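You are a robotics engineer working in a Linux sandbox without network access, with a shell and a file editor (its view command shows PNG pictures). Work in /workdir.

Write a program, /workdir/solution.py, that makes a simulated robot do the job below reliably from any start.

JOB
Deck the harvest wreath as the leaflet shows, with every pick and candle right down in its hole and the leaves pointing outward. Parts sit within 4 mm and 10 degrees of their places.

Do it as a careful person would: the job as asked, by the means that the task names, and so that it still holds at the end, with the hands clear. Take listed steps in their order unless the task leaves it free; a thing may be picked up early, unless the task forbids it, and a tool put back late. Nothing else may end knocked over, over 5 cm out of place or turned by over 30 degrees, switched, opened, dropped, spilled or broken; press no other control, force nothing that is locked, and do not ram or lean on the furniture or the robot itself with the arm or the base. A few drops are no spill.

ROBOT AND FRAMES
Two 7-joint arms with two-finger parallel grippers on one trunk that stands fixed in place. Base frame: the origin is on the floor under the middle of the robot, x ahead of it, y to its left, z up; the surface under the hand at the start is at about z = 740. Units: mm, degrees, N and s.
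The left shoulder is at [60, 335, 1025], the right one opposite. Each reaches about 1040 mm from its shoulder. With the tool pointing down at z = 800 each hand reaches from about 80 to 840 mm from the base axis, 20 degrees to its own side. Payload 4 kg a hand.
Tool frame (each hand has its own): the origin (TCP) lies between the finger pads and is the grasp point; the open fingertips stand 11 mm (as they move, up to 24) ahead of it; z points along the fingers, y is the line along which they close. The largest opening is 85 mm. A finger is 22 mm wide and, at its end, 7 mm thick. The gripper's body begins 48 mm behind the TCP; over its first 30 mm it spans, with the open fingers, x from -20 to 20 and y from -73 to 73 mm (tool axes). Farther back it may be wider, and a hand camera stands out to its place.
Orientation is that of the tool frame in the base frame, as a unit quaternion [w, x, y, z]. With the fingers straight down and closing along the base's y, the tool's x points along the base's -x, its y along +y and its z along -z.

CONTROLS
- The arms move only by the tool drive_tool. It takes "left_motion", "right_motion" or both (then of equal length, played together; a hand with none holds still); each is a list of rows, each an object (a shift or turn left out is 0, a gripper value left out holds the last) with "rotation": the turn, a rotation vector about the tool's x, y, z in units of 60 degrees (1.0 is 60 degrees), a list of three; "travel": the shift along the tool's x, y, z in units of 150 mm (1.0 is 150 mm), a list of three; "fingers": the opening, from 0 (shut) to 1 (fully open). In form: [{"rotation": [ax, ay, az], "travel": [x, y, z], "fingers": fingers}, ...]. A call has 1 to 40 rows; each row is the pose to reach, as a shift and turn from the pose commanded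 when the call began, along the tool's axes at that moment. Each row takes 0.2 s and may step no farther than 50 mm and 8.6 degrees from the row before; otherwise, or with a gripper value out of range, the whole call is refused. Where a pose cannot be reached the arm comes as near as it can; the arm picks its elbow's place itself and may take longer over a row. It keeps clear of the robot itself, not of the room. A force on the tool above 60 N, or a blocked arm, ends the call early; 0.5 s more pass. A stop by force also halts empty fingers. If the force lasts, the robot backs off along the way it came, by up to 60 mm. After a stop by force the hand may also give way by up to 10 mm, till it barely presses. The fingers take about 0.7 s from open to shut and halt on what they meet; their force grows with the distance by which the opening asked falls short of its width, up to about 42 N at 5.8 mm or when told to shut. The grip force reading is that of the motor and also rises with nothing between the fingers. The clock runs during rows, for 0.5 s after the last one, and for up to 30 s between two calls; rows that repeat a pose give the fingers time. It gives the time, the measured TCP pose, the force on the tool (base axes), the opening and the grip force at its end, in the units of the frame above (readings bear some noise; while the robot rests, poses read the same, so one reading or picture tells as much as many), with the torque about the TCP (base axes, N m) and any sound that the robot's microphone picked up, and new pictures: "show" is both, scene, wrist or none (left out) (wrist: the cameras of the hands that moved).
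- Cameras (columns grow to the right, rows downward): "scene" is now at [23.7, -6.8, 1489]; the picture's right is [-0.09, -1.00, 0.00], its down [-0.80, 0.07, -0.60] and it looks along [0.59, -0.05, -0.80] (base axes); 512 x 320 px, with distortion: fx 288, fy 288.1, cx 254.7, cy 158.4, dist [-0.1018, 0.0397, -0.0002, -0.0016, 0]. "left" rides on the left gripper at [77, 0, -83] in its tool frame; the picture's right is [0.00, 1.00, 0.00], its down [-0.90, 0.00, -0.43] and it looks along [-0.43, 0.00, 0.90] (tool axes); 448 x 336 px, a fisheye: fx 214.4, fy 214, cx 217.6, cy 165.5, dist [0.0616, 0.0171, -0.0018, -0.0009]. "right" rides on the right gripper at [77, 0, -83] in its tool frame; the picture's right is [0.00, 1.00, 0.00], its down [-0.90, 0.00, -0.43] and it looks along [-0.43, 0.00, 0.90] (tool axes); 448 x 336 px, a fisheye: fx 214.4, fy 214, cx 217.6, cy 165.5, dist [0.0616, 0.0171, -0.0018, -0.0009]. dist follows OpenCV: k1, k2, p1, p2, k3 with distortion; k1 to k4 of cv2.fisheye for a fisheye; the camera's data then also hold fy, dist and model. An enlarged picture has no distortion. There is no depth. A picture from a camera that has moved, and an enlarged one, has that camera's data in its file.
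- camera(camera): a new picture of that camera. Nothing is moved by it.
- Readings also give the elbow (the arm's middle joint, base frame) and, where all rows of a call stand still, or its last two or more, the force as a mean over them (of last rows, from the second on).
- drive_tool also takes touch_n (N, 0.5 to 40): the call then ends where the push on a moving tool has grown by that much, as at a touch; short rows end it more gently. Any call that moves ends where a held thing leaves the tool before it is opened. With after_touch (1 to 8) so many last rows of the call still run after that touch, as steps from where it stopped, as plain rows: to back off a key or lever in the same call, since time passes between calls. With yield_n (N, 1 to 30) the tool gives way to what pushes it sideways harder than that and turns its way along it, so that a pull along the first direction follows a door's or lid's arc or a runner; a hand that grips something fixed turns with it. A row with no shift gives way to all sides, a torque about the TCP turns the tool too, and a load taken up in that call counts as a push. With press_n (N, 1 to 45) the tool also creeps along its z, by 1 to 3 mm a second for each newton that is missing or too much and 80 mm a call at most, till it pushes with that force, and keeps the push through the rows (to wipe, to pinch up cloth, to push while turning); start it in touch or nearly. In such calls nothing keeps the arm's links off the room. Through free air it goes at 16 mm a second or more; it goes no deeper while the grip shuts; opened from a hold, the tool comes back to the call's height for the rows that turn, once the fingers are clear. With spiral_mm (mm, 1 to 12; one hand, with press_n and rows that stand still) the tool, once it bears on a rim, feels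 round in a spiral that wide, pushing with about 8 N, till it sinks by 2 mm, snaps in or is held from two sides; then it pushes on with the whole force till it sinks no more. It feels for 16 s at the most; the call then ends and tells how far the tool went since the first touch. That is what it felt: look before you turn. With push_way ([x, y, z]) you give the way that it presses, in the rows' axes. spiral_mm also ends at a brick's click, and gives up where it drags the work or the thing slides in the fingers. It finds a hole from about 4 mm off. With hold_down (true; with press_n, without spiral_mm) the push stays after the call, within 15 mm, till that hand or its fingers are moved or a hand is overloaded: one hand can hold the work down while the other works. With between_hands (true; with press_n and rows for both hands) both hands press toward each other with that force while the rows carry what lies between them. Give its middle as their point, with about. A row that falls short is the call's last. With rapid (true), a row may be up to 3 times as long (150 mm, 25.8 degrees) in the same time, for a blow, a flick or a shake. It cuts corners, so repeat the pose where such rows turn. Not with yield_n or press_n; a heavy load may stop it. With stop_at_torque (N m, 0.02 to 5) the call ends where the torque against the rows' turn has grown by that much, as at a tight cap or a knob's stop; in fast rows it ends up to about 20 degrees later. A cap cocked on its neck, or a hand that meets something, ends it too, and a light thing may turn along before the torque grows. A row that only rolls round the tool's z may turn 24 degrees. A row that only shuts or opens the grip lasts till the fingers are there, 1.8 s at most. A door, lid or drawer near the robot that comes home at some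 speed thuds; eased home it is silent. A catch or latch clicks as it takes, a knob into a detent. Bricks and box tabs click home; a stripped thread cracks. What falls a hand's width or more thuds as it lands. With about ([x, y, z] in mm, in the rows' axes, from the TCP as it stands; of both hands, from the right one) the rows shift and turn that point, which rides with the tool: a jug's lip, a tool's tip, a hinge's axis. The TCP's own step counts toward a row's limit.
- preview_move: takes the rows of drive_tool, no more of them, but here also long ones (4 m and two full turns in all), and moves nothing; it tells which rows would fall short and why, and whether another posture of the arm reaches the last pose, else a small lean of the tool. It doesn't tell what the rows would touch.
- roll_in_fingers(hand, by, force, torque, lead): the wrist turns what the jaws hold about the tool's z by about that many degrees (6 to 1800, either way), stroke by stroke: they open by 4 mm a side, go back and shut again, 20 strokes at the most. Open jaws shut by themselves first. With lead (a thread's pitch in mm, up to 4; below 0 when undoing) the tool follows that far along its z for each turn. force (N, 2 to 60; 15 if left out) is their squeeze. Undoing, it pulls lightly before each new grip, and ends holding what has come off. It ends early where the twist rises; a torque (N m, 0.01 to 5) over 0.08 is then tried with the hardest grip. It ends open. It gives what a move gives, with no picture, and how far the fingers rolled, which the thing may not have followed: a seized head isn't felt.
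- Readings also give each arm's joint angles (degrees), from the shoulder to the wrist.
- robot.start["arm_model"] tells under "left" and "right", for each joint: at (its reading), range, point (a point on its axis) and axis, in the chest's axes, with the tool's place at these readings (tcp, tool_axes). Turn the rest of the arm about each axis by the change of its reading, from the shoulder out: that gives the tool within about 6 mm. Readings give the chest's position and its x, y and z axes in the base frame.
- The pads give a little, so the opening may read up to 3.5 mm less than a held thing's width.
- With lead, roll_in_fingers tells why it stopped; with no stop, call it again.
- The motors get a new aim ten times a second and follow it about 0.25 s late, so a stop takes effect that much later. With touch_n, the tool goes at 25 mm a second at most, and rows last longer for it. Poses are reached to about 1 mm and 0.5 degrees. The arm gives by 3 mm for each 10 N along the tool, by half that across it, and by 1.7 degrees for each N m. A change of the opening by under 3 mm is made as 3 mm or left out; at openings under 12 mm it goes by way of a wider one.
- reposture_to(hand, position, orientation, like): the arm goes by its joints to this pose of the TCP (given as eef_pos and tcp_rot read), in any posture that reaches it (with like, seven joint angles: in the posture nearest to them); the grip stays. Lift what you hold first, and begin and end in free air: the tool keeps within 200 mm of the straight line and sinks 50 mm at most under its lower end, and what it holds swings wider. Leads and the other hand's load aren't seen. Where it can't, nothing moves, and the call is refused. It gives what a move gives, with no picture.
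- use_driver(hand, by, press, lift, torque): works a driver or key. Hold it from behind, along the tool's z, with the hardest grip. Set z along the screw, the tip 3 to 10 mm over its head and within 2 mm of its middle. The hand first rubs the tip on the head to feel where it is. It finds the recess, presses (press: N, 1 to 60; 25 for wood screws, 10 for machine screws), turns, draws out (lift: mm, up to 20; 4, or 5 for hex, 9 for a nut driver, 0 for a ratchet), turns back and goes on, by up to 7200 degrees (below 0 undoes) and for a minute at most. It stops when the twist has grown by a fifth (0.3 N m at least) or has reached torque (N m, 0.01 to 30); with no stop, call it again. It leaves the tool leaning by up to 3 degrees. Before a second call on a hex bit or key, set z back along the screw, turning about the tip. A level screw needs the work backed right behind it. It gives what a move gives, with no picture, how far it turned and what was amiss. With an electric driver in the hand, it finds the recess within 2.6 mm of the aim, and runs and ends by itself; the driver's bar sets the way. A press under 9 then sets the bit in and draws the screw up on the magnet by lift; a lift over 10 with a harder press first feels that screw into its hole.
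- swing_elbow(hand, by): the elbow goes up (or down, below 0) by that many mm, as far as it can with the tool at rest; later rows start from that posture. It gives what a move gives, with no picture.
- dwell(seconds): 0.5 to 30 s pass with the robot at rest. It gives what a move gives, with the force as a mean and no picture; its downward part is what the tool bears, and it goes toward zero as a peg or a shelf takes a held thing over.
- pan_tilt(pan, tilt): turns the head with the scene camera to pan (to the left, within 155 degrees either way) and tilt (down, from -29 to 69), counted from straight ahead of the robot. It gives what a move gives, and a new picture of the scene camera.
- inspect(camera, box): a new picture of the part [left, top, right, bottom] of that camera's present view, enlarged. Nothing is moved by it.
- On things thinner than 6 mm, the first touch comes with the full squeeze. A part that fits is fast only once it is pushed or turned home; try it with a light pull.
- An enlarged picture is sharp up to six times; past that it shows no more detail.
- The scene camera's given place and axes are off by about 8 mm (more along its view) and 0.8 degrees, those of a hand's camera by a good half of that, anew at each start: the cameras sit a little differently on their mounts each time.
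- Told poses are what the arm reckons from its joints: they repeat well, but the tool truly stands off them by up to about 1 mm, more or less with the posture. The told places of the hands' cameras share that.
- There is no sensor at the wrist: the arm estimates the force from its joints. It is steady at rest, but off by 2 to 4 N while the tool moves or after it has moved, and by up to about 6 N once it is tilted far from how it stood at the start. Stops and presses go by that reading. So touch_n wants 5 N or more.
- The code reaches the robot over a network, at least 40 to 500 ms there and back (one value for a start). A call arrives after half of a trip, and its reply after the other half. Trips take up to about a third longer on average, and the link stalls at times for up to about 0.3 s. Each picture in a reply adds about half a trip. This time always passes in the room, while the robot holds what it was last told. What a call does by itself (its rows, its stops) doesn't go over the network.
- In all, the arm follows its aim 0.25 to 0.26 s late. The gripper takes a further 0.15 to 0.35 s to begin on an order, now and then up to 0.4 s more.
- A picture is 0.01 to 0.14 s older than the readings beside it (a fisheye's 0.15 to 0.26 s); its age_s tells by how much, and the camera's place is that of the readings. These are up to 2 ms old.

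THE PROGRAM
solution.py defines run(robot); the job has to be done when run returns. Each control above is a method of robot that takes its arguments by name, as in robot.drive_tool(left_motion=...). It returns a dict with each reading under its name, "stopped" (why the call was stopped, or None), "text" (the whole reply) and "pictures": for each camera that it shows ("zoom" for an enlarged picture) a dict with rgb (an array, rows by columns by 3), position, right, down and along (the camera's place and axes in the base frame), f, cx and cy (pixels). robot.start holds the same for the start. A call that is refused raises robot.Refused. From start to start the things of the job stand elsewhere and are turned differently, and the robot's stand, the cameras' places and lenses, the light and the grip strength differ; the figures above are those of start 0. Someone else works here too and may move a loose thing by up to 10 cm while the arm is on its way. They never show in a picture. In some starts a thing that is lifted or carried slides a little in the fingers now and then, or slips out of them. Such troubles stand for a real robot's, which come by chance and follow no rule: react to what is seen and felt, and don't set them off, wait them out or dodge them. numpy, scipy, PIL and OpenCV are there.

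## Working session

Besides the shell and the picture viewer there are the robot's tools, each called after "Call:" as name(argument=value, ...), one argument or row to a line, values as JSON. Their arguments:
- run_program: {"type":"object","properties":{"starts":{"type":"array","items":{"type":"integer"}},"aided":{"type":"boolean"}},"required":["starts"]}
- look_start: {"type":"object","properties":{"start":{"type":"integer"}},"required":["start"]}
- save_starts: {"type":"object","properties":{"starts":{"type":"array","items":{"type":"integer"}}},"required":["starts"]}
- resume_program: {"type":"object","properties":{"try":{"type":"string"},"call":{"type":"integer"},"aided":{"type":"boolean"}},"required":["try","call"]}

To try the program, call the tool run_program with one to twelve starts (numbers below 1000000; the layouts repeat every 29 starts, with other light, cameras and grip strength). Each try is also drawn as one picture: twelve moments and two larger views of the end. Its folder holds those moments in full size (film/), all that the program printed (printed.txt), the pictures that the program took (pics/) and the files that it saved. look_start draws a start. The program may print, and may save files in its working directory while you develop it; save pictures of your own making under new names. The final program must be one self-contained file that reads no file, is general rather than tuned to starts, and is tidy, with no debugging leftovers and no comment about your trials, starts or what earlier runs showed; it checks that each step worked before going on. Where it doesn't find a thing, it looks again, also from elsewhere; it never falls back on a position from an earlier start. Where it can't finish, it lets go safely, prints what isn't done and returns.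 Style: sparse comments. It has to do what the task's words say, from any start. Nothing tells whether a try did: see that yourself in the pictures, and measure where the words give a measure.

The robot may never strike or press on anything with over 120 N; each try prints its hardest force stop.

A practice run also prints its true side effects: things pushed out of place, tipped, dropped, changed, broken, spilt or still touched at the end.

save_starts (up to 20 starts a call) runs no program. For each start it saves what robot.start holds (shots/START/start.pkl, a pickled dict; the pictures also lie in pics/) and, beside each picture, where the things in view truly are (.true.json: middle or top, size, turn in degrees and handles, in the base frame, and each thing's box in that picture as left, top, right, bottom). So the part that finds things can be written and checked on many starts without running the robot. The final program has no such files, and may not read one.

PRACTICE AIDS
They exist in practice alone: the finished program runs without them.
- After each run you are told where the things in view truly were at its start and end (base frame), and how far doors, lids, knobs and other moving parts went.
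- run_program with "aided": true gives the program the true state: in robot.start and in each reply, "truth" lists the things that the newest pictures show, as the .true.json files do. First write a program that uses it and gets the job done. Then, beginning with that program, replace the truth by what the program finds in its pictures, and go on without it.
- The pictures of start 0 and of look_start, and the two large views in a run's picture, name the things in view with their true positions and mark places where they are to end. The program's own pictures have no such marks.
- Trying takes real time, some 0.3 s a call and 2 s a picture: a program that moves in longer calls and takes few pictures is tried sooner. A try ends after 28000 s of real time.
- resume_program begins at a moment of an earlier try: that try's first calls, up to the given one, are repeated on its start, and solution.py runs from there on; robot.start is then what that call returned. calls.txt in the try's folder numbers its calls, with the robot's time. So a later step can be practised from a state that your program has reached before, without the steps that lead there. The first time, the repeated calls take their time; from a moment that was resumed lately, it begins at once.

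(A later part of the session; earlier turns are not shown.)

```bash
cd /workdir && ls && cat build.sh && wc -l src/*.py && cat src/s1_geom.py
```

```text
build.sh
cal0.py
cal0_keep.pkl
cal_start0.pkl
colours0.pkl
dev.py
e1.py
e2.py
e3.py
e4.py
fits.pkl
gv.py
ld.py
lib.py
lib0.py
montage.py
pics
runs
shots
showlog.py
solution.py
src
start0
t.py
t2.py
t3.py
tab.py
v
#!/bin/bash
cd /workdir; cat src/s*.py > lib.py; cat lib.py "$@" > solution.py
  364 src/s1_geom.py
  227 src/s2_ring.py
  217 src/s3_parts.py
  230 src/s4_arm.py
   59 src/s6_setup.py
 1097 total
"""Decks the harvest wreath: pumpkins, pine cones, leaves, then candles."""
import itertools
from functools import lru_cache

import cv2
import numpy as np
from scipy.ndimage import gaussian_filter, maximum_filter
from scipy.optimize import least_squares
from scipy.spatial.transform import Rotation

# ---------------------------------------------------------------- geometry

UP = np.array([0.0, 0.0, 1.0])
norm = np.linalg.norm


def unit(v):
    v = np.asarray(v, float)
    return v / np.maximum(norm(v, axis=-1, keepdims=True), 1e-9)


def turn(degrees):
    return Rotation.from_rotvec(np.asarray(degrees, float), degrees=True).as_matrix()


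def frame(R=np.eye(3), p=(0, 0, 0)):
    R, p = np.asarray(R, float), np.asarray(p, float)
    T = np.zeros(np.broadcast_shapes(R.shape[:-2], p.shape[:-1]) + (4, 4))
    T[..., :3, :3], T[..., :3, 3], T[..., 3, 3] = R, p, 1
    return T


def spin(axis, degrees):
    return frame(turn(np.multiply.outer(degrees, np.eye(3)[axis])))


def shift(p):
    return frame(p=p)


def inv(T):
    R = np.swapaxes(T[..., :3, :3], -1, -2)
    return frame(R, -(R @ T[..., :3, 3:])[..., 0])


def carry(T, X):
    """Points X (n, 3) or one point, moved by one pose or by many."""
    X = np.asarray(X)
    if X.ndim == 1:
        return T[..., :3, :3] @ X + T[..., :3, 3]
    return X @ np.swapaxes(T[..., :3, :3], -1, -2) + T[..., None, :3, 3]


def angle(a, b):
    return np.degrees(np.arccos(np.clip((unit(a) * unit(b)).sum(-1), -1, 1)))


def rotation_between(A, B):
    trace = (A[..., :3, :3] * B[..., :3, :3]).sum((-1, -2))
    return np.degrees(np.arccos(np.clip((trace - 1) / 2, -1, 1)))


def wrap(degrees, period=360):
    return (degrees + period / 2) % period - period / 2


def heading(T):
    return np.degrees(np.arctan2(T[1, 0], T[0, 0]))


def level(x, y, z, yaw):
    return frame(turn(yaw * UP), (x, y, z))


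def pointing(z):
    """Poses whose z is the given direction."""
    z = unit(z)
    x = unit(np.cross(np.where(np.abs(z[..., 1:2]) < 0.9, (0, 1, 0), (1, 0, 0)), z))
    return frame(np.stack([x, np.cross(z, x), z], -1))


def circle(n):
    a = np.arange(n) * 2 * np.pi / n
    return np.c_[np.cos(a), np.sin(a), np.zeros(n)]


def directions(n):
    i = np.arange(n)
    z = 1 - (2 * i + 1) / n
    r = np.sqrt(1 - z * z)
    return np.c_[r * np.cos(2.39996 * i), r * np.sin(2.39996 * i), z]


def lattice(*axes):
    return np.stack(np.meshgrid(*axes, indexing='ij'), -1).astype(float)


def box_distance(X, lo, hi):
    x, y, z = (np.maximum(lo[i] - X[..., i], X[..., i] - hi[i]) for i in range(3))
    outside = np.sqrt(np.maximum(x, 0) ** 2 + np.maximum(y, 0) ** 2 + np.maximum(z, 0) ** 2)
    return outside + np.minimum(np.maximum(np.maximum(x, y), z), 0)


def box_corners(lo, hi):
    return lattice(*zip(lo, hi)).reshape(-1, 3)


def box_surface(lo, hi, step):
    X = lattice(*[np.linspace(a, b, int(np.ceil((b - a) / step)) + 1) for a, b in zip(lo, hi)]).reshape(-1, 3)
    return X[box_distance(X, lo, hi) > -1e-6]


class Outline:
    """Signed distance to a plane polygon."""

    def __init__(self, polygon):
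        self.origin = polygon.min(0) - 45
        size = ((np.ptp(polygon, axis=0) + 90) * 4).astype(int)
        inside = np.zeros(size[::-1], np.uint8)
        cv2.fillPoly(inside, [np.round((polygon - self.origin) * 4).astype(np.int32)], 1)
        self.table = (cv2.distanceTransform(1 - inside, cv2.DIST_L2, 0) - cv2.distanceTransform(inside, cv2.DIST_L2, 0)) / 4

    def __call__(self, a, b):
        i = np.clip(((b - self.origin[1]) * 4 + 0.5).astype(int), 0, self.table.shape[0] - 1)
        j = np.clip(((a - self.origin[0]) * 4 + 0.5).astype(int), 0, self.table.shape[1] - 1)
        return self.table[i, j]


def mirrored(half):
    half = np.array(half, float)
    return np.r_[half, half[::-1] * (-1, 1)]


class Lathe:
    """A round piece about the part's z, given as (radius, height) pairs."""
    convex = True

    def __init__(self, colour, profile, rough=0.3):
        self.colour, self.profile, self.rough = colour, np.array(profile, float), rough
        self.outline = Outline(mirrored(profile))
        self.vertices = np.concatenate([circle(20) * r + UP * z for r, z in profile])
        r, z = self.profile.T
        heights = np.linspace(z[0], z[-1], int(np.ptp(z) / 4) + 2)
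        self.surface = np.concatenate([circle(12) * np.interp(h, z, r) + UP * h for h in heights])
        self.middle = UP * np.average(heights, weights=np.interp(heights, z, r))

    def distance(self, X):
        return self.outline(np.hypot(X[..., 0], X[..., 1]), X[..., 2])

    def nearness(self, eye):
        return self.middle[2] * np.sign(eye[2] - 30)


class Blade:
    """The leaf itself: a dished sheet that rises along the part's x."""
    convex, rough = False, 0.5
    HALF = [(3, -0.5), (6.5, -3), (10, -2), (13.3, 0.5), (17, 1.8), (20, 3.3), (18, 7.3), (14.7, 11), (18.5, 14.7),
            (20.3, 18.5), (22.4, 26.3), (14.7, 27.2), (7.7, 24.3), (7.3, 29.5), (5.6, 34.3), (0.2, 42)]
    ROOT = shift((7, 0, 32)) @ spin(1, -35.0)

    def __init__(self, colour):
        self.colour = colour
        edge = mirrored(self.HALF)
        self.outline = Outline(edge)
        self.vertices = self.on_sheet(edge)
        inner = lattice(np.arange(-20, 21, 4), np.arange(0, 41, 4)).reshape(-1, 2)
        inner = self.on_sheet(inner[self.outline(*inner.T) < -1])
        self.surface = np.r_[self.vertices, inner]
        self.middle = inner.mean(0)

    @staticmethod
    def dish(across, along):
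        return 0.0034 * np.minimum((along - 19) ** 2, 600) + 0.0058 * np.minimum(across ** 2, 520) - 1.6

    def on_sheet(self, P):
        return carry(self.ROOT, np.c_[P[:, 1], P[:, 0], self.dish(*P.T)])

    def distance(self, X):
        along, across, off = np.moveaxis(carry(inv(self.ROOT), X), -1, 0)
        return np.hypot(np.maximum(self.outline(across, along), 0), off - self.dish(across, along)) - 1

    def nearness(self, eye):
        return 99 * np.sign(eye[0] - 7)


class Shape:
    """A kind of part. Its origin is the tip that goes into the hole; the first piece is the showy one."""

    def __init__(self, name, *pieces, depth=18, blob=8):
        self.name, self.pieces, self.depth, self.blob = name, pieces, depth, blob
        self.round = pieces[0].convex
        self.surface = np.concatenate([p.surface for p in pieces])
        self.middle = pieces[0].middle
        self.radius = norm(self.surface - self.middle, axis=1).max()

    def turned_by(self, A, B):
        return angle(A[..., :3, 2], B[..., :3, 2]) if self.round else rotation_between(A, B)

    def distance(self, X, skip=None):
        return np.min([p.distance(X) for p in self.pieces if p is not skip] + [np.full(X.shape[:-1], 45.0)], 0)


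PIN = Lathe('pin', [(3, 0), (4, 2), (4, 18)])
STEM = Lathe('stem', [(2.9, 44), (2.2, 52)])
SLEEVE = Lathe('sleeve', [(7.5, 18), (7.5, 33.7), (6, 34.7)])
PUMPKIN = [(7, 18), (12.5, 19.9), (15.5, 22), (17.5, 26.5), (17.9, 32), (17.4, 37), (15.8, 41.5), (10, 45)]
SHAPES = {
    'orange': Shape('orange pumpkin', Lathe('orange', PUMPKIN, 0.6), PIN, STEM),
    'white': Shape('white pumpkin', Lathe('white', PUMPKIN, 0.6), PIN, STEM),
    'cone': Shape('pine cone', Lathe('cone', [(10, 18), (14, 27), (15.3, 37), (14.4, 47), (10.5, 57), (5, 66), (1, 69)], 1.0), PIN),
    'red': Shape('red leaf', Blade('red'), SLEEVE, PIN, blob=6),
    'yellow': Shape('yellow leaf', Blade('yellow'), SLEEVE, PIN, blob=6),
    'candle': Shape('candle', Lathe('wax', [(10.5, 0), (10.5, 78), (9, 84), (2, 87)]), depth=21, blob=7),
}

# The leaflet's view from above, clockwise from the far hole, and its steps.
PATTERN = ['orange', 'red', 'candle', 'cone', 'white', 'yellow', 'candle', 'cone'] * 2
STEPS = [('white', 'orange'), ('cone',), ('yellow', 'red'), ('candle',)]

# The ring's frame is the middle of its top face; each hole's x points outward.
RING_TOP, RING_HEIGHT = 775.0, 26.0
HOLES = spin(2, -22.5 * np.arange(16)) @ shift((102, 0, 0))
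RIMS = np.array([14.7 if kind == 'candle' else 8.4 for kind in PATTERN])

# The board's frame is the middle of its top face.
BOARD_SIZE, BOARD_THICK, RACK_HEIGHT = np.array([140.0, 340.0]), 9.0, 20.0
RACK_HOLES = np.array([[(a, side * y, RACK_HEIGHT), (b, side * y, RACK_HEIGHT)] for side in (-1, 1)
                       for a, b, y in ((-105, -35, 190), (-105, -35, 275), (35, 105, 190), (40, 105, 275))], float)
RACKS = [(a - (edge, edge, RACK_HEIGHT), b + (edge, edge, 0)) for (a, b), edge in zip(RACK_HOLES, (13.3, 13.3, 13.3, 20.5) * 2)]
LEAFLET_FOOT, LEAFLET_LEAN, LEAFLET_SIZE = 170.0, 30.0, (210.0, 300.0)


def tip_reach(opening):
    """How far the fingertips stand ahead of the TCP."""
    return 11 + 57.15 * (np.sqrt(1 - ((opening / 2 - 5.4) / 57.15) ** 2) - 0.76)


def hand_boxes(narrow, wide):
    """The gripper as (lo, hi, sampling step), over all openings from narrow to wide."""
    a, b, front, back = narrow / 2, wide / 2, tip_reach(narrow), tip_reach(wide)
    finger = [((-11, a, back - 39), (11, b + 7, front), 3.5),
              ((-8, a + 7, back - 45), (8, b + 13.5, front - 6.5), 4.5),
              ((-18, a + 1, back - 58), (18, b + 15, front - 39), 7),
              ((-14, a + 15, back - 60), (14, b + 32, front - 44), 8),
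              ((-19, 0, -52), (19, min(b + 40, 72), back - 58), 10)]
    other = [((lo[0], -hi[1], lo[2]), (hi[0], -lo[1], hi[2]), step) for lo, hi, step in finger]
    body = [((-20, -71, -95), (20, 71, -48), 14),
            ((-36, -40, -150), (36, 40, -72), 18),
            ((36, -16, -125), (96, 16, -70), 14),
            ((-62, -18, -128), (-36, 18, -82), 16),
            ((36, -46, -185), (82, 46, -140), 22)]
    return finger + other + body


@lru_cache(maxsize=None)
def hand_points(narrow, wide):
    """Points all over the gripper and its wrist, each with a radius."""
    boxes = hand_boxes(narrow, wide)
    clouds = [box_surface(*box) for box in boxes] + [np.outer(np.arange(-160, -330, -30), UP)]
    radii = [max(0, box[2] - 5) * 0.35 for box in boxes] + [52]
    return np.concatenate(clouds).astype(np.float32), np.repeat(radii, [len(c) for c in clouds]).astype(np.float32)


def hand_distance(X, narrow, wide):
    wrist = np.hypot(np.hypot(X[..., 0], X[..., 1]), X[..., 2] - np.clip(X[..., 2], -320, -160)) - 50
    return np.min([box_distance(X, lo, hi) for lo, hi, _ in hand_boxes(narrow, wide)] + [wrist], 0)


class Part:
    def __init__(self, kind, pose, quality=0.0, views=()):
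        self.kind, self.shape, self.pose = kind, SHAPES[kind], pose
        self.quality, self.views = quality, list(views)
        self.hole = None
        self.failures = 0

    @property
    def middle(self):
        return carry(self.pose, self.shape.middle)

    @property
    def tilt(self):
        return angle(self.pose[:3, 2], UP)


class World:
    """What stands on the table, as distances."""
    FAR = 30.0

    def __init__(self, ring):
        self.ring = ring
        self.board = shift(-RING_HEIGHT * UP) @ level(*ring[:3, 3], 0)
        self.leaflet = self.board @ shift((LEAFLET_FOOT - 10, 0, -BOARD_THICK))
        self.leaflet_width = LEAFLET_SIZE[0] + 70
        self.clutter = []
        self.parts = []

    @property
    def table(self):
        return self.board[2, 3] - BOARD_THICK

    def seat(self, hole):
        return self.ring @ HOLES[hole] @ shift(-SHAPES[PATTERN[hole]].depth * UP)

    def mouths(self):
        """The middles of all holes in the ring and the racks."""
        return np.r_[(self.ring @ HOLES)[:, :3, 3], carry(self.board, RACK_HOLES.reshape(-1, 3))]

    def sunk(self, pose):
        """How deep a part at this pose stands in a hole."""
        mouths = self.mouths()
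        x, y, z = carry(inv(pose), mouths[norm(mouths - pose[:3, 3], axis=1).argmin()])
        return z if np.hypot(x, y) < 5 and 2 < z < 27 and pose[2, 2] > 0.9 else 0.0

    def seats_near(self, shape, middle):
        """Upright poses in those holes that put the part's middle near this place."""
        poses = []
        for mouth in self.mouths():
            pose = level(*mouth - shape.depth * UP, np.degrees(np.arctan2(*(middle - mouth)[1::-1])))
            if norm((carry(pose, shape.middle) - middle) * (1, 1, 0.4)) < 12:
                poses.append(pose)
        return poses

    def leaflet_distance(self, X):
        L = carry(inv(self.leaflet @ spin(1, LEAFLET_LEAN)).astype(X.dtype), X)
        return box_distance(L, (0, -self.leaflet_width, -99), (150, self.leaflet_width, LEAFLET_SIZE[1]))

    def fixed_distance(self, X):
        B = carry(inv(self.board).astype(X.dtype), X)
        d = np.minimum(X[:, 2] - self.table, self.leaflet_distance(X))
        low = np.flatnonzero(B[:, 2] < RING_HEIGHT + 20 + self.FAR)
        if len(low):
            B, R = B[low], X[low] - self.ring[:3, 3]
            section = np.c_[np.hypot(R[:, 0], R[:, 1]), np.zeros(len(R)), R[:, 2]]
            near = np.minimum(box_distance(section, (81, -99, -22), (123, 99, -4)) - 4.5,
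                              box_distance(B, (*-BOARD_SIZE, -99), (*BOARD_SIZE, 0)))
            lo, hi = B.min(0) - self.FAR, B.max(0) + self.FAR
            for box in RACKS + self.clutter:
                if (box[0] < hi).all() and (box[1] > lo).all():
                    near = np.minimum(near, box_distance(B, *box))
            d[low] = np.minimum(d[low], near)
        return d

    def parts_distance(self, X, skip=None):
        d = np.full(len(X), self.FAR * 3)
        low = np.flatnonzero(X[:, 2] < self.table + 105 + self.FAR * 3)
        L = X[low]
        for part in self.parts:
            if part is not skip:
                off = L - part.middle.astype(X.dtype)
                rough = np.sqrt(np.einsum('ij,ij->i', off, off)) - part.shape.radius
                near = np.flatnonzero(rough < 15)
                rough[near] = part.shape.distance(carry(inv(part.pose), L[near]))
                d[low] = np.minimum(d[low], rough)
        return d

    def distance(self, X, skip=None):
        flat = X.reshape(-1, 3)
        return np.minimum(self.fixed_distance(flat), self.parts_distance(flat, skip)).reshape(X.shape[:-1])

    def hand_clearance(self, tools, narrow, wide, skip=None):
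        points, radii = hand_points(round(narrow), round(wide))
        return (self.distance(carry(tools.astype(np.float32), points), skip) - radii).min(-1)
```

```bash
cd /workdir && cat src/s2_ring.py
```

```text
# ---------------------------------------------------------------- pictures, ring and board

def camera_pose(picture):
    axes = np.array([picture['right'], picture['down'], picture['along']], float).T
    return frame(Rotation.from_matrix(axes).as_matrix(), picture['position'])


TABLE, BOARD, MOSS = (141, 160, 140), (180, 152, 113), (140, 144, 80)


def tones(rgb):
    """Redness, blueness and brightness, on a log scale."""
    r, g, b = np.moveaxis(np.log(np.asarray(rgb, np.float32) + 8), -1, 0)
    return np.stack([r - g, b - g, g], -1)


def balanced(rgb):
    """The picture without its colour cast, judged by the table, the board and the moss."""
    usual, gain = np.array([TABLE, BOARD, MOSS], float), np.ones(3)
    pixels = rgb[::6, ::6].reshape(-1, 3) + 1.0
    for reach in (0.16, 0.1, 0.06, 0.05):
        apart = norm((tones(pixels * gain)[:, None] - tones(usual)) * (1, 1, 0.12), axis=-1)
        plain = apart.min(1) < reach
        if plain.mean() > 0.05:
            gain = np.median(usual[apart.argmin(1)[plain]] / pixels[plain], 0)
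    return (rgb * (1 + (gain / gain.mean() - 1) * (1 - (rgb / 255) ** 6))).astype(np.float32)


class View:
    """An undistorted picture, its camera's pose and where no gripper hides the scene."""

    def __init__(self, rgb, f, centre, pose, open=None):
        self.rgb, self.f, self.centre, self.pose = rgb, f, np.array(centre, float), pose
        self.open = np.ones(rgb.shape[:2], np.uint8) if open is None else open

    @classmethod
    def of(cls, picture, pose):
        return cls(balanced(picture['rgb']), picture['f'], (picture['cx'], picture['cy']), pose)

    def hide_hand(self, tool, opening):
        for lo, hi, _ in hand_boxes(opening, opening)[:11]:
            corners = carry(tool, box_corners(np.subtract(lo, 1), np.add(hi, 1)))
            if self.depth(corners).min() > 5:
                cv2.fillConvexPoly(self.open, cv2.convexHull(self.project(corners).astype(np.int32)), 0)

    def close_up(self, target, radius, grain):
        """The same view turned to the target, with so many mm to a pixel there."""
        n = int(radius / grain)
        near = View(self.rgb, norm(target - self.eye) / grain, (n, n), shift(self.eye) @ pointing(target - self.eye))
        uv = self.project(self.eye + 500 * near.rays(lattice(*[np.arange(2 * n + 1)] * 2)[..., ::-1]))
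        blur = 0.4 * self.f / near.f
        near.rgb = lookup(cv2.GaussianBlur(self.rgb, (0, 0), blur) if blur > 0.6 else self.rgb, uv)
        near.open = (lookup(self.open.astype(np.float32), uv) > 0.99).astype(np.uint8)
        return near

    @property
    def eye(self):
        return self.pose[:3, 3]

    def depth(self, X):
        return (X - self.eye) @ self.pose[:3, 2]

    def project(self, X):
        x = (X - self.eye) @ self.pose[:3, :3]
        return x[..., :2] / np.maximum(x[..., 2:], 1) * self.f + self.centre

    def rays(self, uv):
        return unit(np.concatenate([(uv - self.centre) / self.f, np.ones(uv.shape[:-1] + (1,))], -1) @ self.pose[:3, :3].T)

    def on_plane(self, uv, z):
        d = self.rays(uv)
        return self.eye + d * ((z - self.eye[2]) / d[..., 2:])

    def sample(self, X, image=None):
        return lookup(self.rgb if image is None else image, self.project(X))

    def shows(self, X):
        return self.sample(X, self.open) > 0


def lookup(image, uv):
    flat = uv.reshape(-1, 2).astype(np.float32)
    padded = np.resize(flat, (len(flat) // 1024 + 1, 1024, 2))
    values = cv2.remap(image, padded, None, cv2.INTER_LINEAR).reshape((-1,) + image.shape[2:])
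    return values[:len(flat)].reshape(uv.shape[:-1] + image.shape[2:])


def is_moss(rgb):
    r, g, b = np.moveaxis(rgb, -1, 0)
    return (r < 1.1 * g) & (r > 0.7 * g) & (b < 0.72 * g) & (g > 35)


def spot_ring(view, around, reach):
    """The middle of the ring's green top, or None."""
    steps = np.arange(-reach - 150, reach + 150, 2.0)
    X = lattice(around[0] + steps, around[1] + steps, [around[2]])[:, :, 0]
    moss = is_moss(view.sample(X)).astype(np.float32)
    r = norm(lattice(np.arange(-146, 147, 2), np.arange(-146, 147, 2)), axis=-1)
    band, beside = np.abs(r - 102) < 19, np.abs(np.abs(r - 102) - 35) < 9
    score = cv2.filter2D(moss, -1, band / band.sum() - beside / beside.sum(), borderType=cv2.BORDER_CONSTANT)
    return X[np.unravel_index(score.argmax(), score.shape)] if score.max() > 0.2 else None


def find_rim(view, centre, radius, reach):
    """The middle of a hole's brass rim in the ring's top plane, or None."""
    spokes = circle(40)
    if view.shows(centre + spokes * radius).mean() < 0.4:
        return None
    steps = np.arange(-reach, reach + 0.1, 0.6)
    tries = centre + lattice(steps, steps, [0]).reshape(-1, 1, 3)

    def on_rim(centres):
        outside, inside = view.sample(centres + spokes * (radius + 1.6)), view.sample(centres + spokes * (radius - 1.1))
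        step = (inside - outside) / (outside[..., 1:2] + 10)
        brass = (step[..., 0] - step[..., 1] > 0.06) | (step[..., 0] > 0.15)
        return is_moss(outside) & brass & (step[..., 0] > -0.2)

    centre = tries[cv2.GaussianBlur(on_rim(tries).sum(1).astype(np.float32).reshape(len(steps), -1), (0, 0), 0.8).argmax(), 0]
    radii = radius + np.arange(-1.1, 1.51, 0.1)
    for _ in range(3):
        good = spokes[on_rim(centre)]
        if len(good) < 20:
            return None
        slope = norm(np.gradient(view.sample(centre + good[:, None] * radii[:, None]), axis=1), axis=2) ** 4 + 1e-9
        edge = (slope * radii).sum(1) / slope.sum(1)
        fit = least_squares(lambda x: np.r_[good[:, :2] @ x[:2] + x[2] - edge, x[2] - radius], (0, 0, radius),
                            loss='soft_l1', f_scale=0.1)
        centre = centre + (*fit.x[:2], 0)
    return centre if np.median(np.abs(fit.fun)) < 0.25 and abs(fit.x[2] - radius) < 0.9 else None


def find_rims(view, ring, holes, reach):
    found = {i: find_rim(view, (ring @ HOLES[i])[:3, 3], RIMS[i], reach) for i in holes}
    holes = [i for i in found if found[i] is not None]
    return holes, np.array([found[i] for i in holes])


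def find_ring(view, ring, holes, reach):
    """Those of these empty holes that show in a view of the whole ring, and their middles."""
    middle = spot_ring(view, ring[:3, 3], reach)
    if middle is None:
        return [], []
    rings = shift(middle) @ spin(2, heading(ring) + np.arange(-45, 45, 0.5))
    inner = np.concatenate([carry(HOLES[i], circle(12) * RIMS[i] * k) for i in holes for k in (0.15, 0.4)])
    light = view.sample(carry(rings, inner))[..., 1].mean(1)
    darkest = [i for i in np.argsort(light) if light[i] == light[max(i - 20, 0):i + 21].min()]
    return max((find_rims(view, rings[i], holes, 6) for i in darkest[:4]), key=lambda found: len(found[0]))


def adjust_ring(ring, holes, centres):
    """The ring moved in its plane so that these holes lie at these centres."""
    def posed(x):
        return shift((x[0], x[1], 0)) @ ring @ spin(2, x[2])

    def misses(x):
        return np.r_[((posed(x) @ HOLES[holes])[:, :2, 3] - centres[:, :2]).ravel(), 0.2 * x[2]]

    return posed(least_squares(misses, np.zeros(3), loss='soft_l1', f_scale=0.3).x)


def calibrate(sightings, ring):
    """From rims seen in several views: the ring's pose and the camera's error on its mount."""
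    def unpack(x):
        return level(*x[:4]), frame(turn(x[7:]), x[4:7])

    def misses(x):
        posed, error = unpack(x)
        out = [0.6 * (x[2] - RING_TOP), 0.12 * x[4:7], 1.2 * x[7:]]
        for view, holes, uv in sightings:
            seen = carry(inv(view.pose @ error), (posed @ HOLES[holes])[:, :3, 3])
            miss = seen[:, :2] - (uv - view.centre) / view.f * seen[:, 2:]
            out += [3 * (miss - miss.mean(0)).ravel(), 2 * miss.mean(0)]
        return np.hstack(out)

    start = np.r_[ring[:3, 3], heading(ring), np.zeros(6)]
    start = least_squares(misses, start, loss='soft_l1').x
    return unpack(least_squares(misses, start, loss='cauchy', f_scale=1.5).x)


def surfaces(view):
    """Masks of the table, of wood and of paper."""
    red, blue, light = np.moveaxis(tones(cv2.blur(view.rgb, (3, 3))), -1, 0)
    masks = (red < -0.04) & (blue > -0.3), (red > 0.06) & (red < 0.3) & (blue < -0.2), (red > -0.02) & (blue > -0.2) & (light > 4.8)
    return [(mask * view.open).astype(np.float32) for mask in masks]


def align(views, borders, pose, points, normals, thickness):
    """The pose slid over the table till these edge points lie where each view's border map falls from 1 to -1."""
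    for reach in (50, 20, 8, 5):
        P, N, s = carry(pose, points), normals @ pose[:3, :3].T, np.linspace(-reach, reach, 41)
        rows, offsets = [], []
        for view, border in zip(views, borders):
            edge = P - np.outer(((view.eye - P) * N).sum(1) > 0, thickness * UP)
            side = view.sample(edge[:, None] + N[:, None] * s[:, None], border)
            crossing = np.cumsum(side, 1).argmax(1)
            near = np.take_along_axis(side, np.clip(crossing[:, None] + (-6, -2, 3, 7), 0, 40), 1)
            good = near @ (1, 1, -1, -1) > 3
            rows.append(np.c_[normals[:, :2], np.cross(points, normals)[:, 2] * np.pi / 180][good])
            offsets.append(s[crossing[good]] + reach / 40)
        rows, offsets = np.concatenate(rows), np.concatenate(offsets)
        if len(rows) < 20:
            return None
        x = least_squares(lambda x: np.r_[rows @ x - offsets, 0.01 * x], np.zeros(3), loss='soft_l1', f_scale=0.5).x
        pose = pose @ level(x[0], x[1], 0, x[2])
    return pose


def find_board(views, board):
    borders = [wood - table for table, wood, _ in map(surfaces, views)]
    (a, b), t = BOARD_SIZE, np.linspace(-0.95, 0.95, 40)[:, None]
    sides = [((a, 0, 0), (0, b, 0)), ((-a, 0, 0), (0, b, 0)), ((0, b, 0), (a, 0, 0)), ((0, -b, 0), (a, 0, 0))]
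    points = np.concatenate([middle + t * along for middle, along in sides])
    return align(views, borders, board, points, np.repeat(unit([middle for middle, _ in sides]), 40, 0), BOARD_THICK)


def find_leaflet(views, leaflet):
    """The middle of the leaflet's foot, or None."""
    borders = [paper - table for table, _, paper in map(surfaces, views)]
    across = np.outer(np.arange(-320, 321, 4), (0, 1, 0))
    leaflet = align(views, borders, leaflet, across[20:-20:2], np.tile((-1, 0, 0), (len(across[20:-20:2]), 1)), 0)
    if leaflet is None:
        return None
    margin = carry(leaflet @ spin(1, LEAFLET_LEAN), across + 4 * UP)
    paper = np.sign(sum(view.sample(margin, border) for view, border in zip(views, borders)))
    return leaflet @ shift(across[np.convolve(paper, np.ones(int(LEAFLET_SIZE[0] / 2)), 'same').argmax()])
```

```bash
cd /workdir && cat src/s3_parts.py
```

```text
# ---------------------------------------------------------------- parts in pictures

# Each material from its shadow to its highlight, and how far it strays in redness and blueness.
SHADES = {
    'orange': ([(105, 52, 13), (200, 105, 31), (235, 156, 76), (255, 195, 115)], (0.07, 0.12)),
    'white': ([(110, 96, 72), (199, 183, 154), (230, 227, 212), (255, 255, 250)], (0.03, 0.045)),
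    'stem': ([(45, 38, 18), (108, 95, 55), (160, 148, 98)], (0.1, 0.16)),
    'cone': ([(25, 14, 6), (59, 40, 26), (115, 83, 58), (170, 126, 92)], (0.055, 0.065)),
    'red': ([(110, 38, 25), (199, 71, 47), (226, 98, 62), (250, 135, 105)], (0.12, 0.11)),
    'yellow': ([(120, 88, 22), (226, 174, 58), (250, 212, 85), (255, 248, 135)], (0.06, 0.13)),
    'sleeve': ([(45, 31, 21), (89, 64, 47), (141, 102, 79), (175, 130, 100)], (0.035, 0.035)),
    'wax': ([(95, 70, 33), (163, 128, 67), (213, 176, 100), (250, 228, 145), (255, 254, 205)], (0.04, 0.06)),
    'pin': ([(80, 63, 42), (201, 170, 124), (250, 220, 165), (255, 245, 200)], (0.035, 0.04)),
    'rack': ([(80, 58, 32), (125, 93, 56), (229, 191, 131), (255, 228, 166), (255, 248, 190)], (0.035, 0.05)),
    'table': ([(30, 35, 28), TABLE, (190, 210, 190)], (0.03, 0.03)),
    'moss': ([(30, 32, 17), MOSS, (175, 180, 105)], (0.03, 0.05)),
}
TONE_FIRST, TONE_STEP, TONE_BINS = np.array([-0.4, -1.9, 2.2]), np.array([0.025, 0.035, 0.1]), (76, 64, 38)
SURE = 2.5


def tone_bins(rgb):
    index = np.round((tones(rgb) - TONE_FIRST) / TONE_STEP).astype(int)
    return np.ravel_multi_index(np.moveaxis(index, -1, 0), TONE_BINS, mode='clip')


def density(bins, spread):
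    counts = np.bincount(bins.ravel(), minlength=np.prod(TONE_BINS)).reshape(TONE_BINS).astype(np.float32)
    return gaussian_filter(counts / max(bins.size, 1), spread / TONE_STEP, mode='constant').ravel()


@lru_cache(maxsize=None)
def material(colour):
    shades, spread = SHADES[colour]
    run = np.concatenate([np.geomspace(a, b, 40) for a, b in zip(shades, shades[1:])])
    return density(tone_bins(run), np.array([*spread, 0.12]))


def odds_maps(view, colours, context):
    """For each material, the log odds that a pixel shows it rather than what the context shows."""
    bins = tone_bins(view.rgb)
    usual = density(bins[(view.open > 0) & context], np.array([0.025, 0.035, 0.1])) + 1e-5
    maps = {}
    for colour in colours:
        others = 0.02 * sum(material(other) for other in SHADES if other != colour)
        odds = np.clip(np.log((material(colour) + 5e-7) / (usual + others)), -SURE, SURE)
        maps[colour] = odds[bins] * view.open
    return maps


class Sight:
    """A close-up of one part, ready for comparing it with the part's shape."""

    def __init__(self, view, shape, middle, grain, slack=0.3):
        self.view, self.shape, self.grain, self.slack = view.close_up(middle, shape.radius + 22, grain), shape, grain, slack
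        apart = norm(lattice(*[np.arange(len(self.view.rgb))] * 2) - self.view.centre, axis=-1) * grain
        maps = odds_maps(self.view, [p.colour for p in shape.pieces], apart > shape.radius + 3)
        self.odds = [maps[p.colour] for p in shape.pieces]
        self.stack = np.array([np.zeros_like(self.odds[0])] + self.odds)

    def outlines(self, pose, sunk):
        """The pieces' outlines from the farthest to the nearest; what is sunk in a hole is left out."""
        eye = (self.view.eye - pose[:3, 3]) @ pose[:3, :3]
        for i, piece in sorted(enumerate(self.shape.pieces), key=lambda item: item[1].nearness(eye)):
            if piece.vertices[-1, 2] > sunk + 4:
                X = carry(pose, np.maximum(piece.vertices, (-99, -99, sunk)))
                uv = self.view.project(X)
                order = cv2.convexHull(uv.astype(np.float32), returnPoints=False)[:, 0] if piece.convex else slice(None)
                yield i, X[order], uv[order]

    def paint(self, outlines):
        labels = np.zeros(self.view.open.shape, np.uint8)
        for i, _, uv in outlines:
            cv2.fillPoly(labels, [(uv * 8).astype(np.int32)], i + 1, shift=3)
        return labels.ravel()

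    def evidence(self, pose, sunk):
        """The odds summed over the part's picture, per square mm."""
        labels = self.paint(self.outlines(pose, sunk))
        inside = np.flatnonzero(labels)
        return self.stack.reshape(len(self.stack), -1)[labels[inside], inside].sum() * self.grain ** 2

    def edges(self, pose, sunk, reach):
        """Points of the outline with their normals, and how far (mm) and how surely the true edge lies from them."""
        outlines = list(self.outlines(pose, sunk))
        labels, found = self.paint(outlines).reshape(self.view.open.shape), []
        layer = np.zeros(5, np.float32)
        layer[[i + 1 for i, _, _ in outlines]] = np.arange(len(outlines)) + 1
        layers, s = layer[labels], np.linspace(-reach, reach, 25)
        for rank, (i, X, uv) in enumerate(outlines, 1):
            X, step = np.r_[X, X[:1]], np.roll(uv, -1, 0) - uv
            run = np.r_[0, np.cumsum(norm(step, axis=1))] * self.grain
            at = np.arange(0.6, run[-1], 1.5)
            side = np.searchsorted(run, at) - 1
            P = X[side] + (X[side + 1] - X[side]) * ((at - run[side]) / np.diff(run)[side])[:, None]
            normals = unit(step[side, ::-1] * (1, -1)) * np.sign(cv2.contourArea(uv.astype(np.float32), True))
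            lines = self.view.project(P)[:, None] + normals[:, None] * np.r_[s, -0.9, 1.2][:, None] / self.grain
            within, beyond = lookup(layers, lines[:, -2:]).T
            keep = (within == rank) & (beyond <= rank - 1) & (lookup(self.view.open, lines[:, -2:]).min(1) > 0)
            lines = lines[keep, :-2]
            if not len(lines):
                continue
            odds, seen = lookup(self.odds[i], lines), lookup(self.view.open, lines)
            slope = norm(np.gradient(lookup(self.view.rgb, lines), axis=1), axis=2) * seen
            score = (np.cumsum(odds, 1) - odds / 2) * 0.3 + 3 * slope / (slope.max(1, keepdims=True) + 6 * reach / 4)
            weights = np.exp(score - score.max(1, keepdims=True))
            weights /= weights.sum(1, keepdims=True)
            offset = weights @ s
            doubt = np.sqrt(np.maximum(weights @ s ** 2 - offset ** 2, 0)) + 9 * np.maximum(np.abs(offset) - 0.8 * reach, 0)
            found.append((P[keep], normals[keep], offset, np.hypot(doubt, self.shape.pieces[i].rough), np.full(len(offset), i)))
        return [np.concatenate(column) for column in zip(*found)] if found else None


def refine(sights, pose, sunk=0.0, reaches=(7, 5, 4, 3, 2.5, 2, 2)):
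    """The pose at which the part's outlines lie on the edges in all sights, and the share that does in each."""
    shape, first = sights[0].shape, pose
    shares = np.zeros(len(sights))
    for reach in reaches:
        middle, rows, misses, sigmas = carry(pose, shape.middle), [], [], []
        for k, sight in enumerate(sights):
            edges = sight.edges(pose, sunk, reach)
            if edges is not None:
                X, normals, offset, sigma, _ = edges
                view = sight.view
                x = carry(inv(view.pose), X)
                push = np.c_[normals, -(normals * x[:, :2]).sum(1) / x[:, 2]] @ view.pose[:3, :3].T * (view.f * sight.grain / x[:, 2:])
                row = np.zeros((len(X), 6 + 2 * len(sights)))
                row[:, :6], row[:, 6 + 2 * k:8 + 2 * k] = np.c_[push, np.cross(X - middle, push)], normals
                rows.append(row), misses.append(offset), sigmas.append(sigma)
                shares[k] = np.mean((np.abs(offset) < 0.7 + sigma) & (sigma < 1.3))
        if not rows:
            break
        J, miss, sigma = map(np.concatenate, (rows, misses, sigmas))
        damping = np.diag(1 / np.r_[[5.0] * 3, [0.15] * 3, np.repeat([sight.slack for sight in sights], 2)] ** 2)
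        step = np.zeros(J.shape[1])
        for k in range(4):
            weights = 0.1 / sigma ** 2 / (1 + ((miss - J @ step) / (sigma + reach / (2 + 3 * k))) ** 2) ** 2
            step = np.linalg.solve(J.T @ (J * weights[:, None]) + damping, J.T @ (weights * miss))
        pose = frame(turn(np.degrees(step[3:6])), middle + step[:3]) @ shift(-middle) @ pose
    return pose, shares


@lru_cache(maxsize=None)
def orientations(is_round):
    if is_round:
        return pointing(directions(260))
    return (pointing(directions(110))[:, None] @ spin(2, np.arange(0, 360, 20.0))).reshape(-1, 4, 4)


def spot_parts(views, kinds, world):
    """For each kind, the places where several views show its colour, the likeliest first."""
    X = carry(world.board, lattice(np.arange(-480, 300, 5), np.arange(-640, 640, 5), np.arange(-6, 76, 5))).astype(np.float32)
    seen, votes = np.zeros(X.shape[:3], np.float32), np.zeros((len(kinds),) + X.shape[:3], np.float32)
    for view in views:
        shown = view.shows(X)
        if not shown.any():
            continue
        uv, scale = view.project(X[shown]), view.f / np.median(view.depth(X[shown]))
        maps = odds_maps(view, [SHAPES[kind].pieces[0].colour for kind in kinds], True)
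        seen += shown
        for kind, odds, vote in zip(kinds, maps.values(), votes):
            vote[shown] += np.log(lookup(cv2.GaussianBlur((odds > 0.3).astype(np.float32), (0, 0), SHAPES[kind].blob * scale), uv) + 0.03)
    for kind, vote in zip(kinds, votes):
        score = np.exp(vote / np.maximum(seen, 1)) * (seen > 1)
        peaks = (score > 0.25) & (score == maximum_filter(score, 5))
        spots = X[peaks][np.argsort(-score[peaks])].astype(float)
        bulk = -SHAPES[kind].distance(SHAPES[kind].middle[None])[0]
        yield kind, spots[(world.fixed_distance(spots) > bulk - 7) & (world.leaflet_distance(spots) > 6)]


def best_views(views, middle, radius):
    """Up to four views that show this ball whole, sharply and from different sides."""
    shown = {view: view.shows(middle + radius * directions(30)).mean() for view in views}
    left, chosen = [view for view in views if shown[view] > 0.55], []
    while left and len(chosen) < 4:
        def worth(view):
            apart = min([angle(view.eye - middle, other.eye - middle) for other in chosen] + [35])
            return shown[view] ** 4 * (apart + 8) * np.sqrt(view.f / view.depth(middle))
        chosen.append(max(left, key=worth))
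        left.remove(chosen[-1])
    return [view for i, view in enumerate(chosen) if i < 2 or shown[view] > 0.8]


def fit_part(views, kind, middle, world, guesses=()):
    """The part of this kind that best explains the views near that place, or None."""
    shape = SHAPES[kind]
    views = best_views(views, middle, 0.8 * shape.radius)
    if len(views) < 2:
        return None
    coarse = [Sight(view, shape, middle, 1.3) for view in views]
    poses = shift(middle) @ orientations(shape.round) @ shift(-shape.middle)
    poses = poses[world.fixed_distance(carry(poses, shape.surface[::9]).reshape(-1, 3)).reshape(len(poses), -1).min(1) > -11]
    scores = np.array([sum(sight.evidence(pose, 0) for sight in coarse) for pose in poses])
    starts = list(guesses) + world.seats_near(shape, middle)
    for _ in range(4 if shape.round else 7):
        if len(poses) and scores.max() > 0:
            starts.append(poses[scores.argmax()])
            other = shape.turned_by(poses, starts[-1]) > 35
            poses, scores = poses[other], scores[other]
    fine = [Sight(view, shape, middle, 0.5) for view in views]
    fits = [judged(fine, kind, refine(fine, pose, world.sunk(pose))[0], world) for pose in starts]
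    return max(fits, key=lambda part: part.evidence, default=None)


def judged(sights, kind, pose, world):
    """The part at this pose, with how well the pictures and the things around it bear that out."""
    sunk = world.sunk(pose)
    pose, shares = refine(sights, pose, sunk, (2,))
    part = Part(kind, pose)
    points = part.shape.surface[part.shape.surface[:, 2] > (sunk + 3 if sunk else -1)]
    gap = world.fixed_distance(carry(pose, points)).min()
    astray = max(-gap - 2.5, 0) + (0 if sunk else max(gap - 4, 0))
    part.evidence = np.mean([sight.evidence(pose, sunk) for sight in sights]) / SURE + 400 * shares.mean() - 25 * astray
    part.quality, part.sunk, part.gap, part.shares = shares.mean(), sunk, gap, shares
    return part
```

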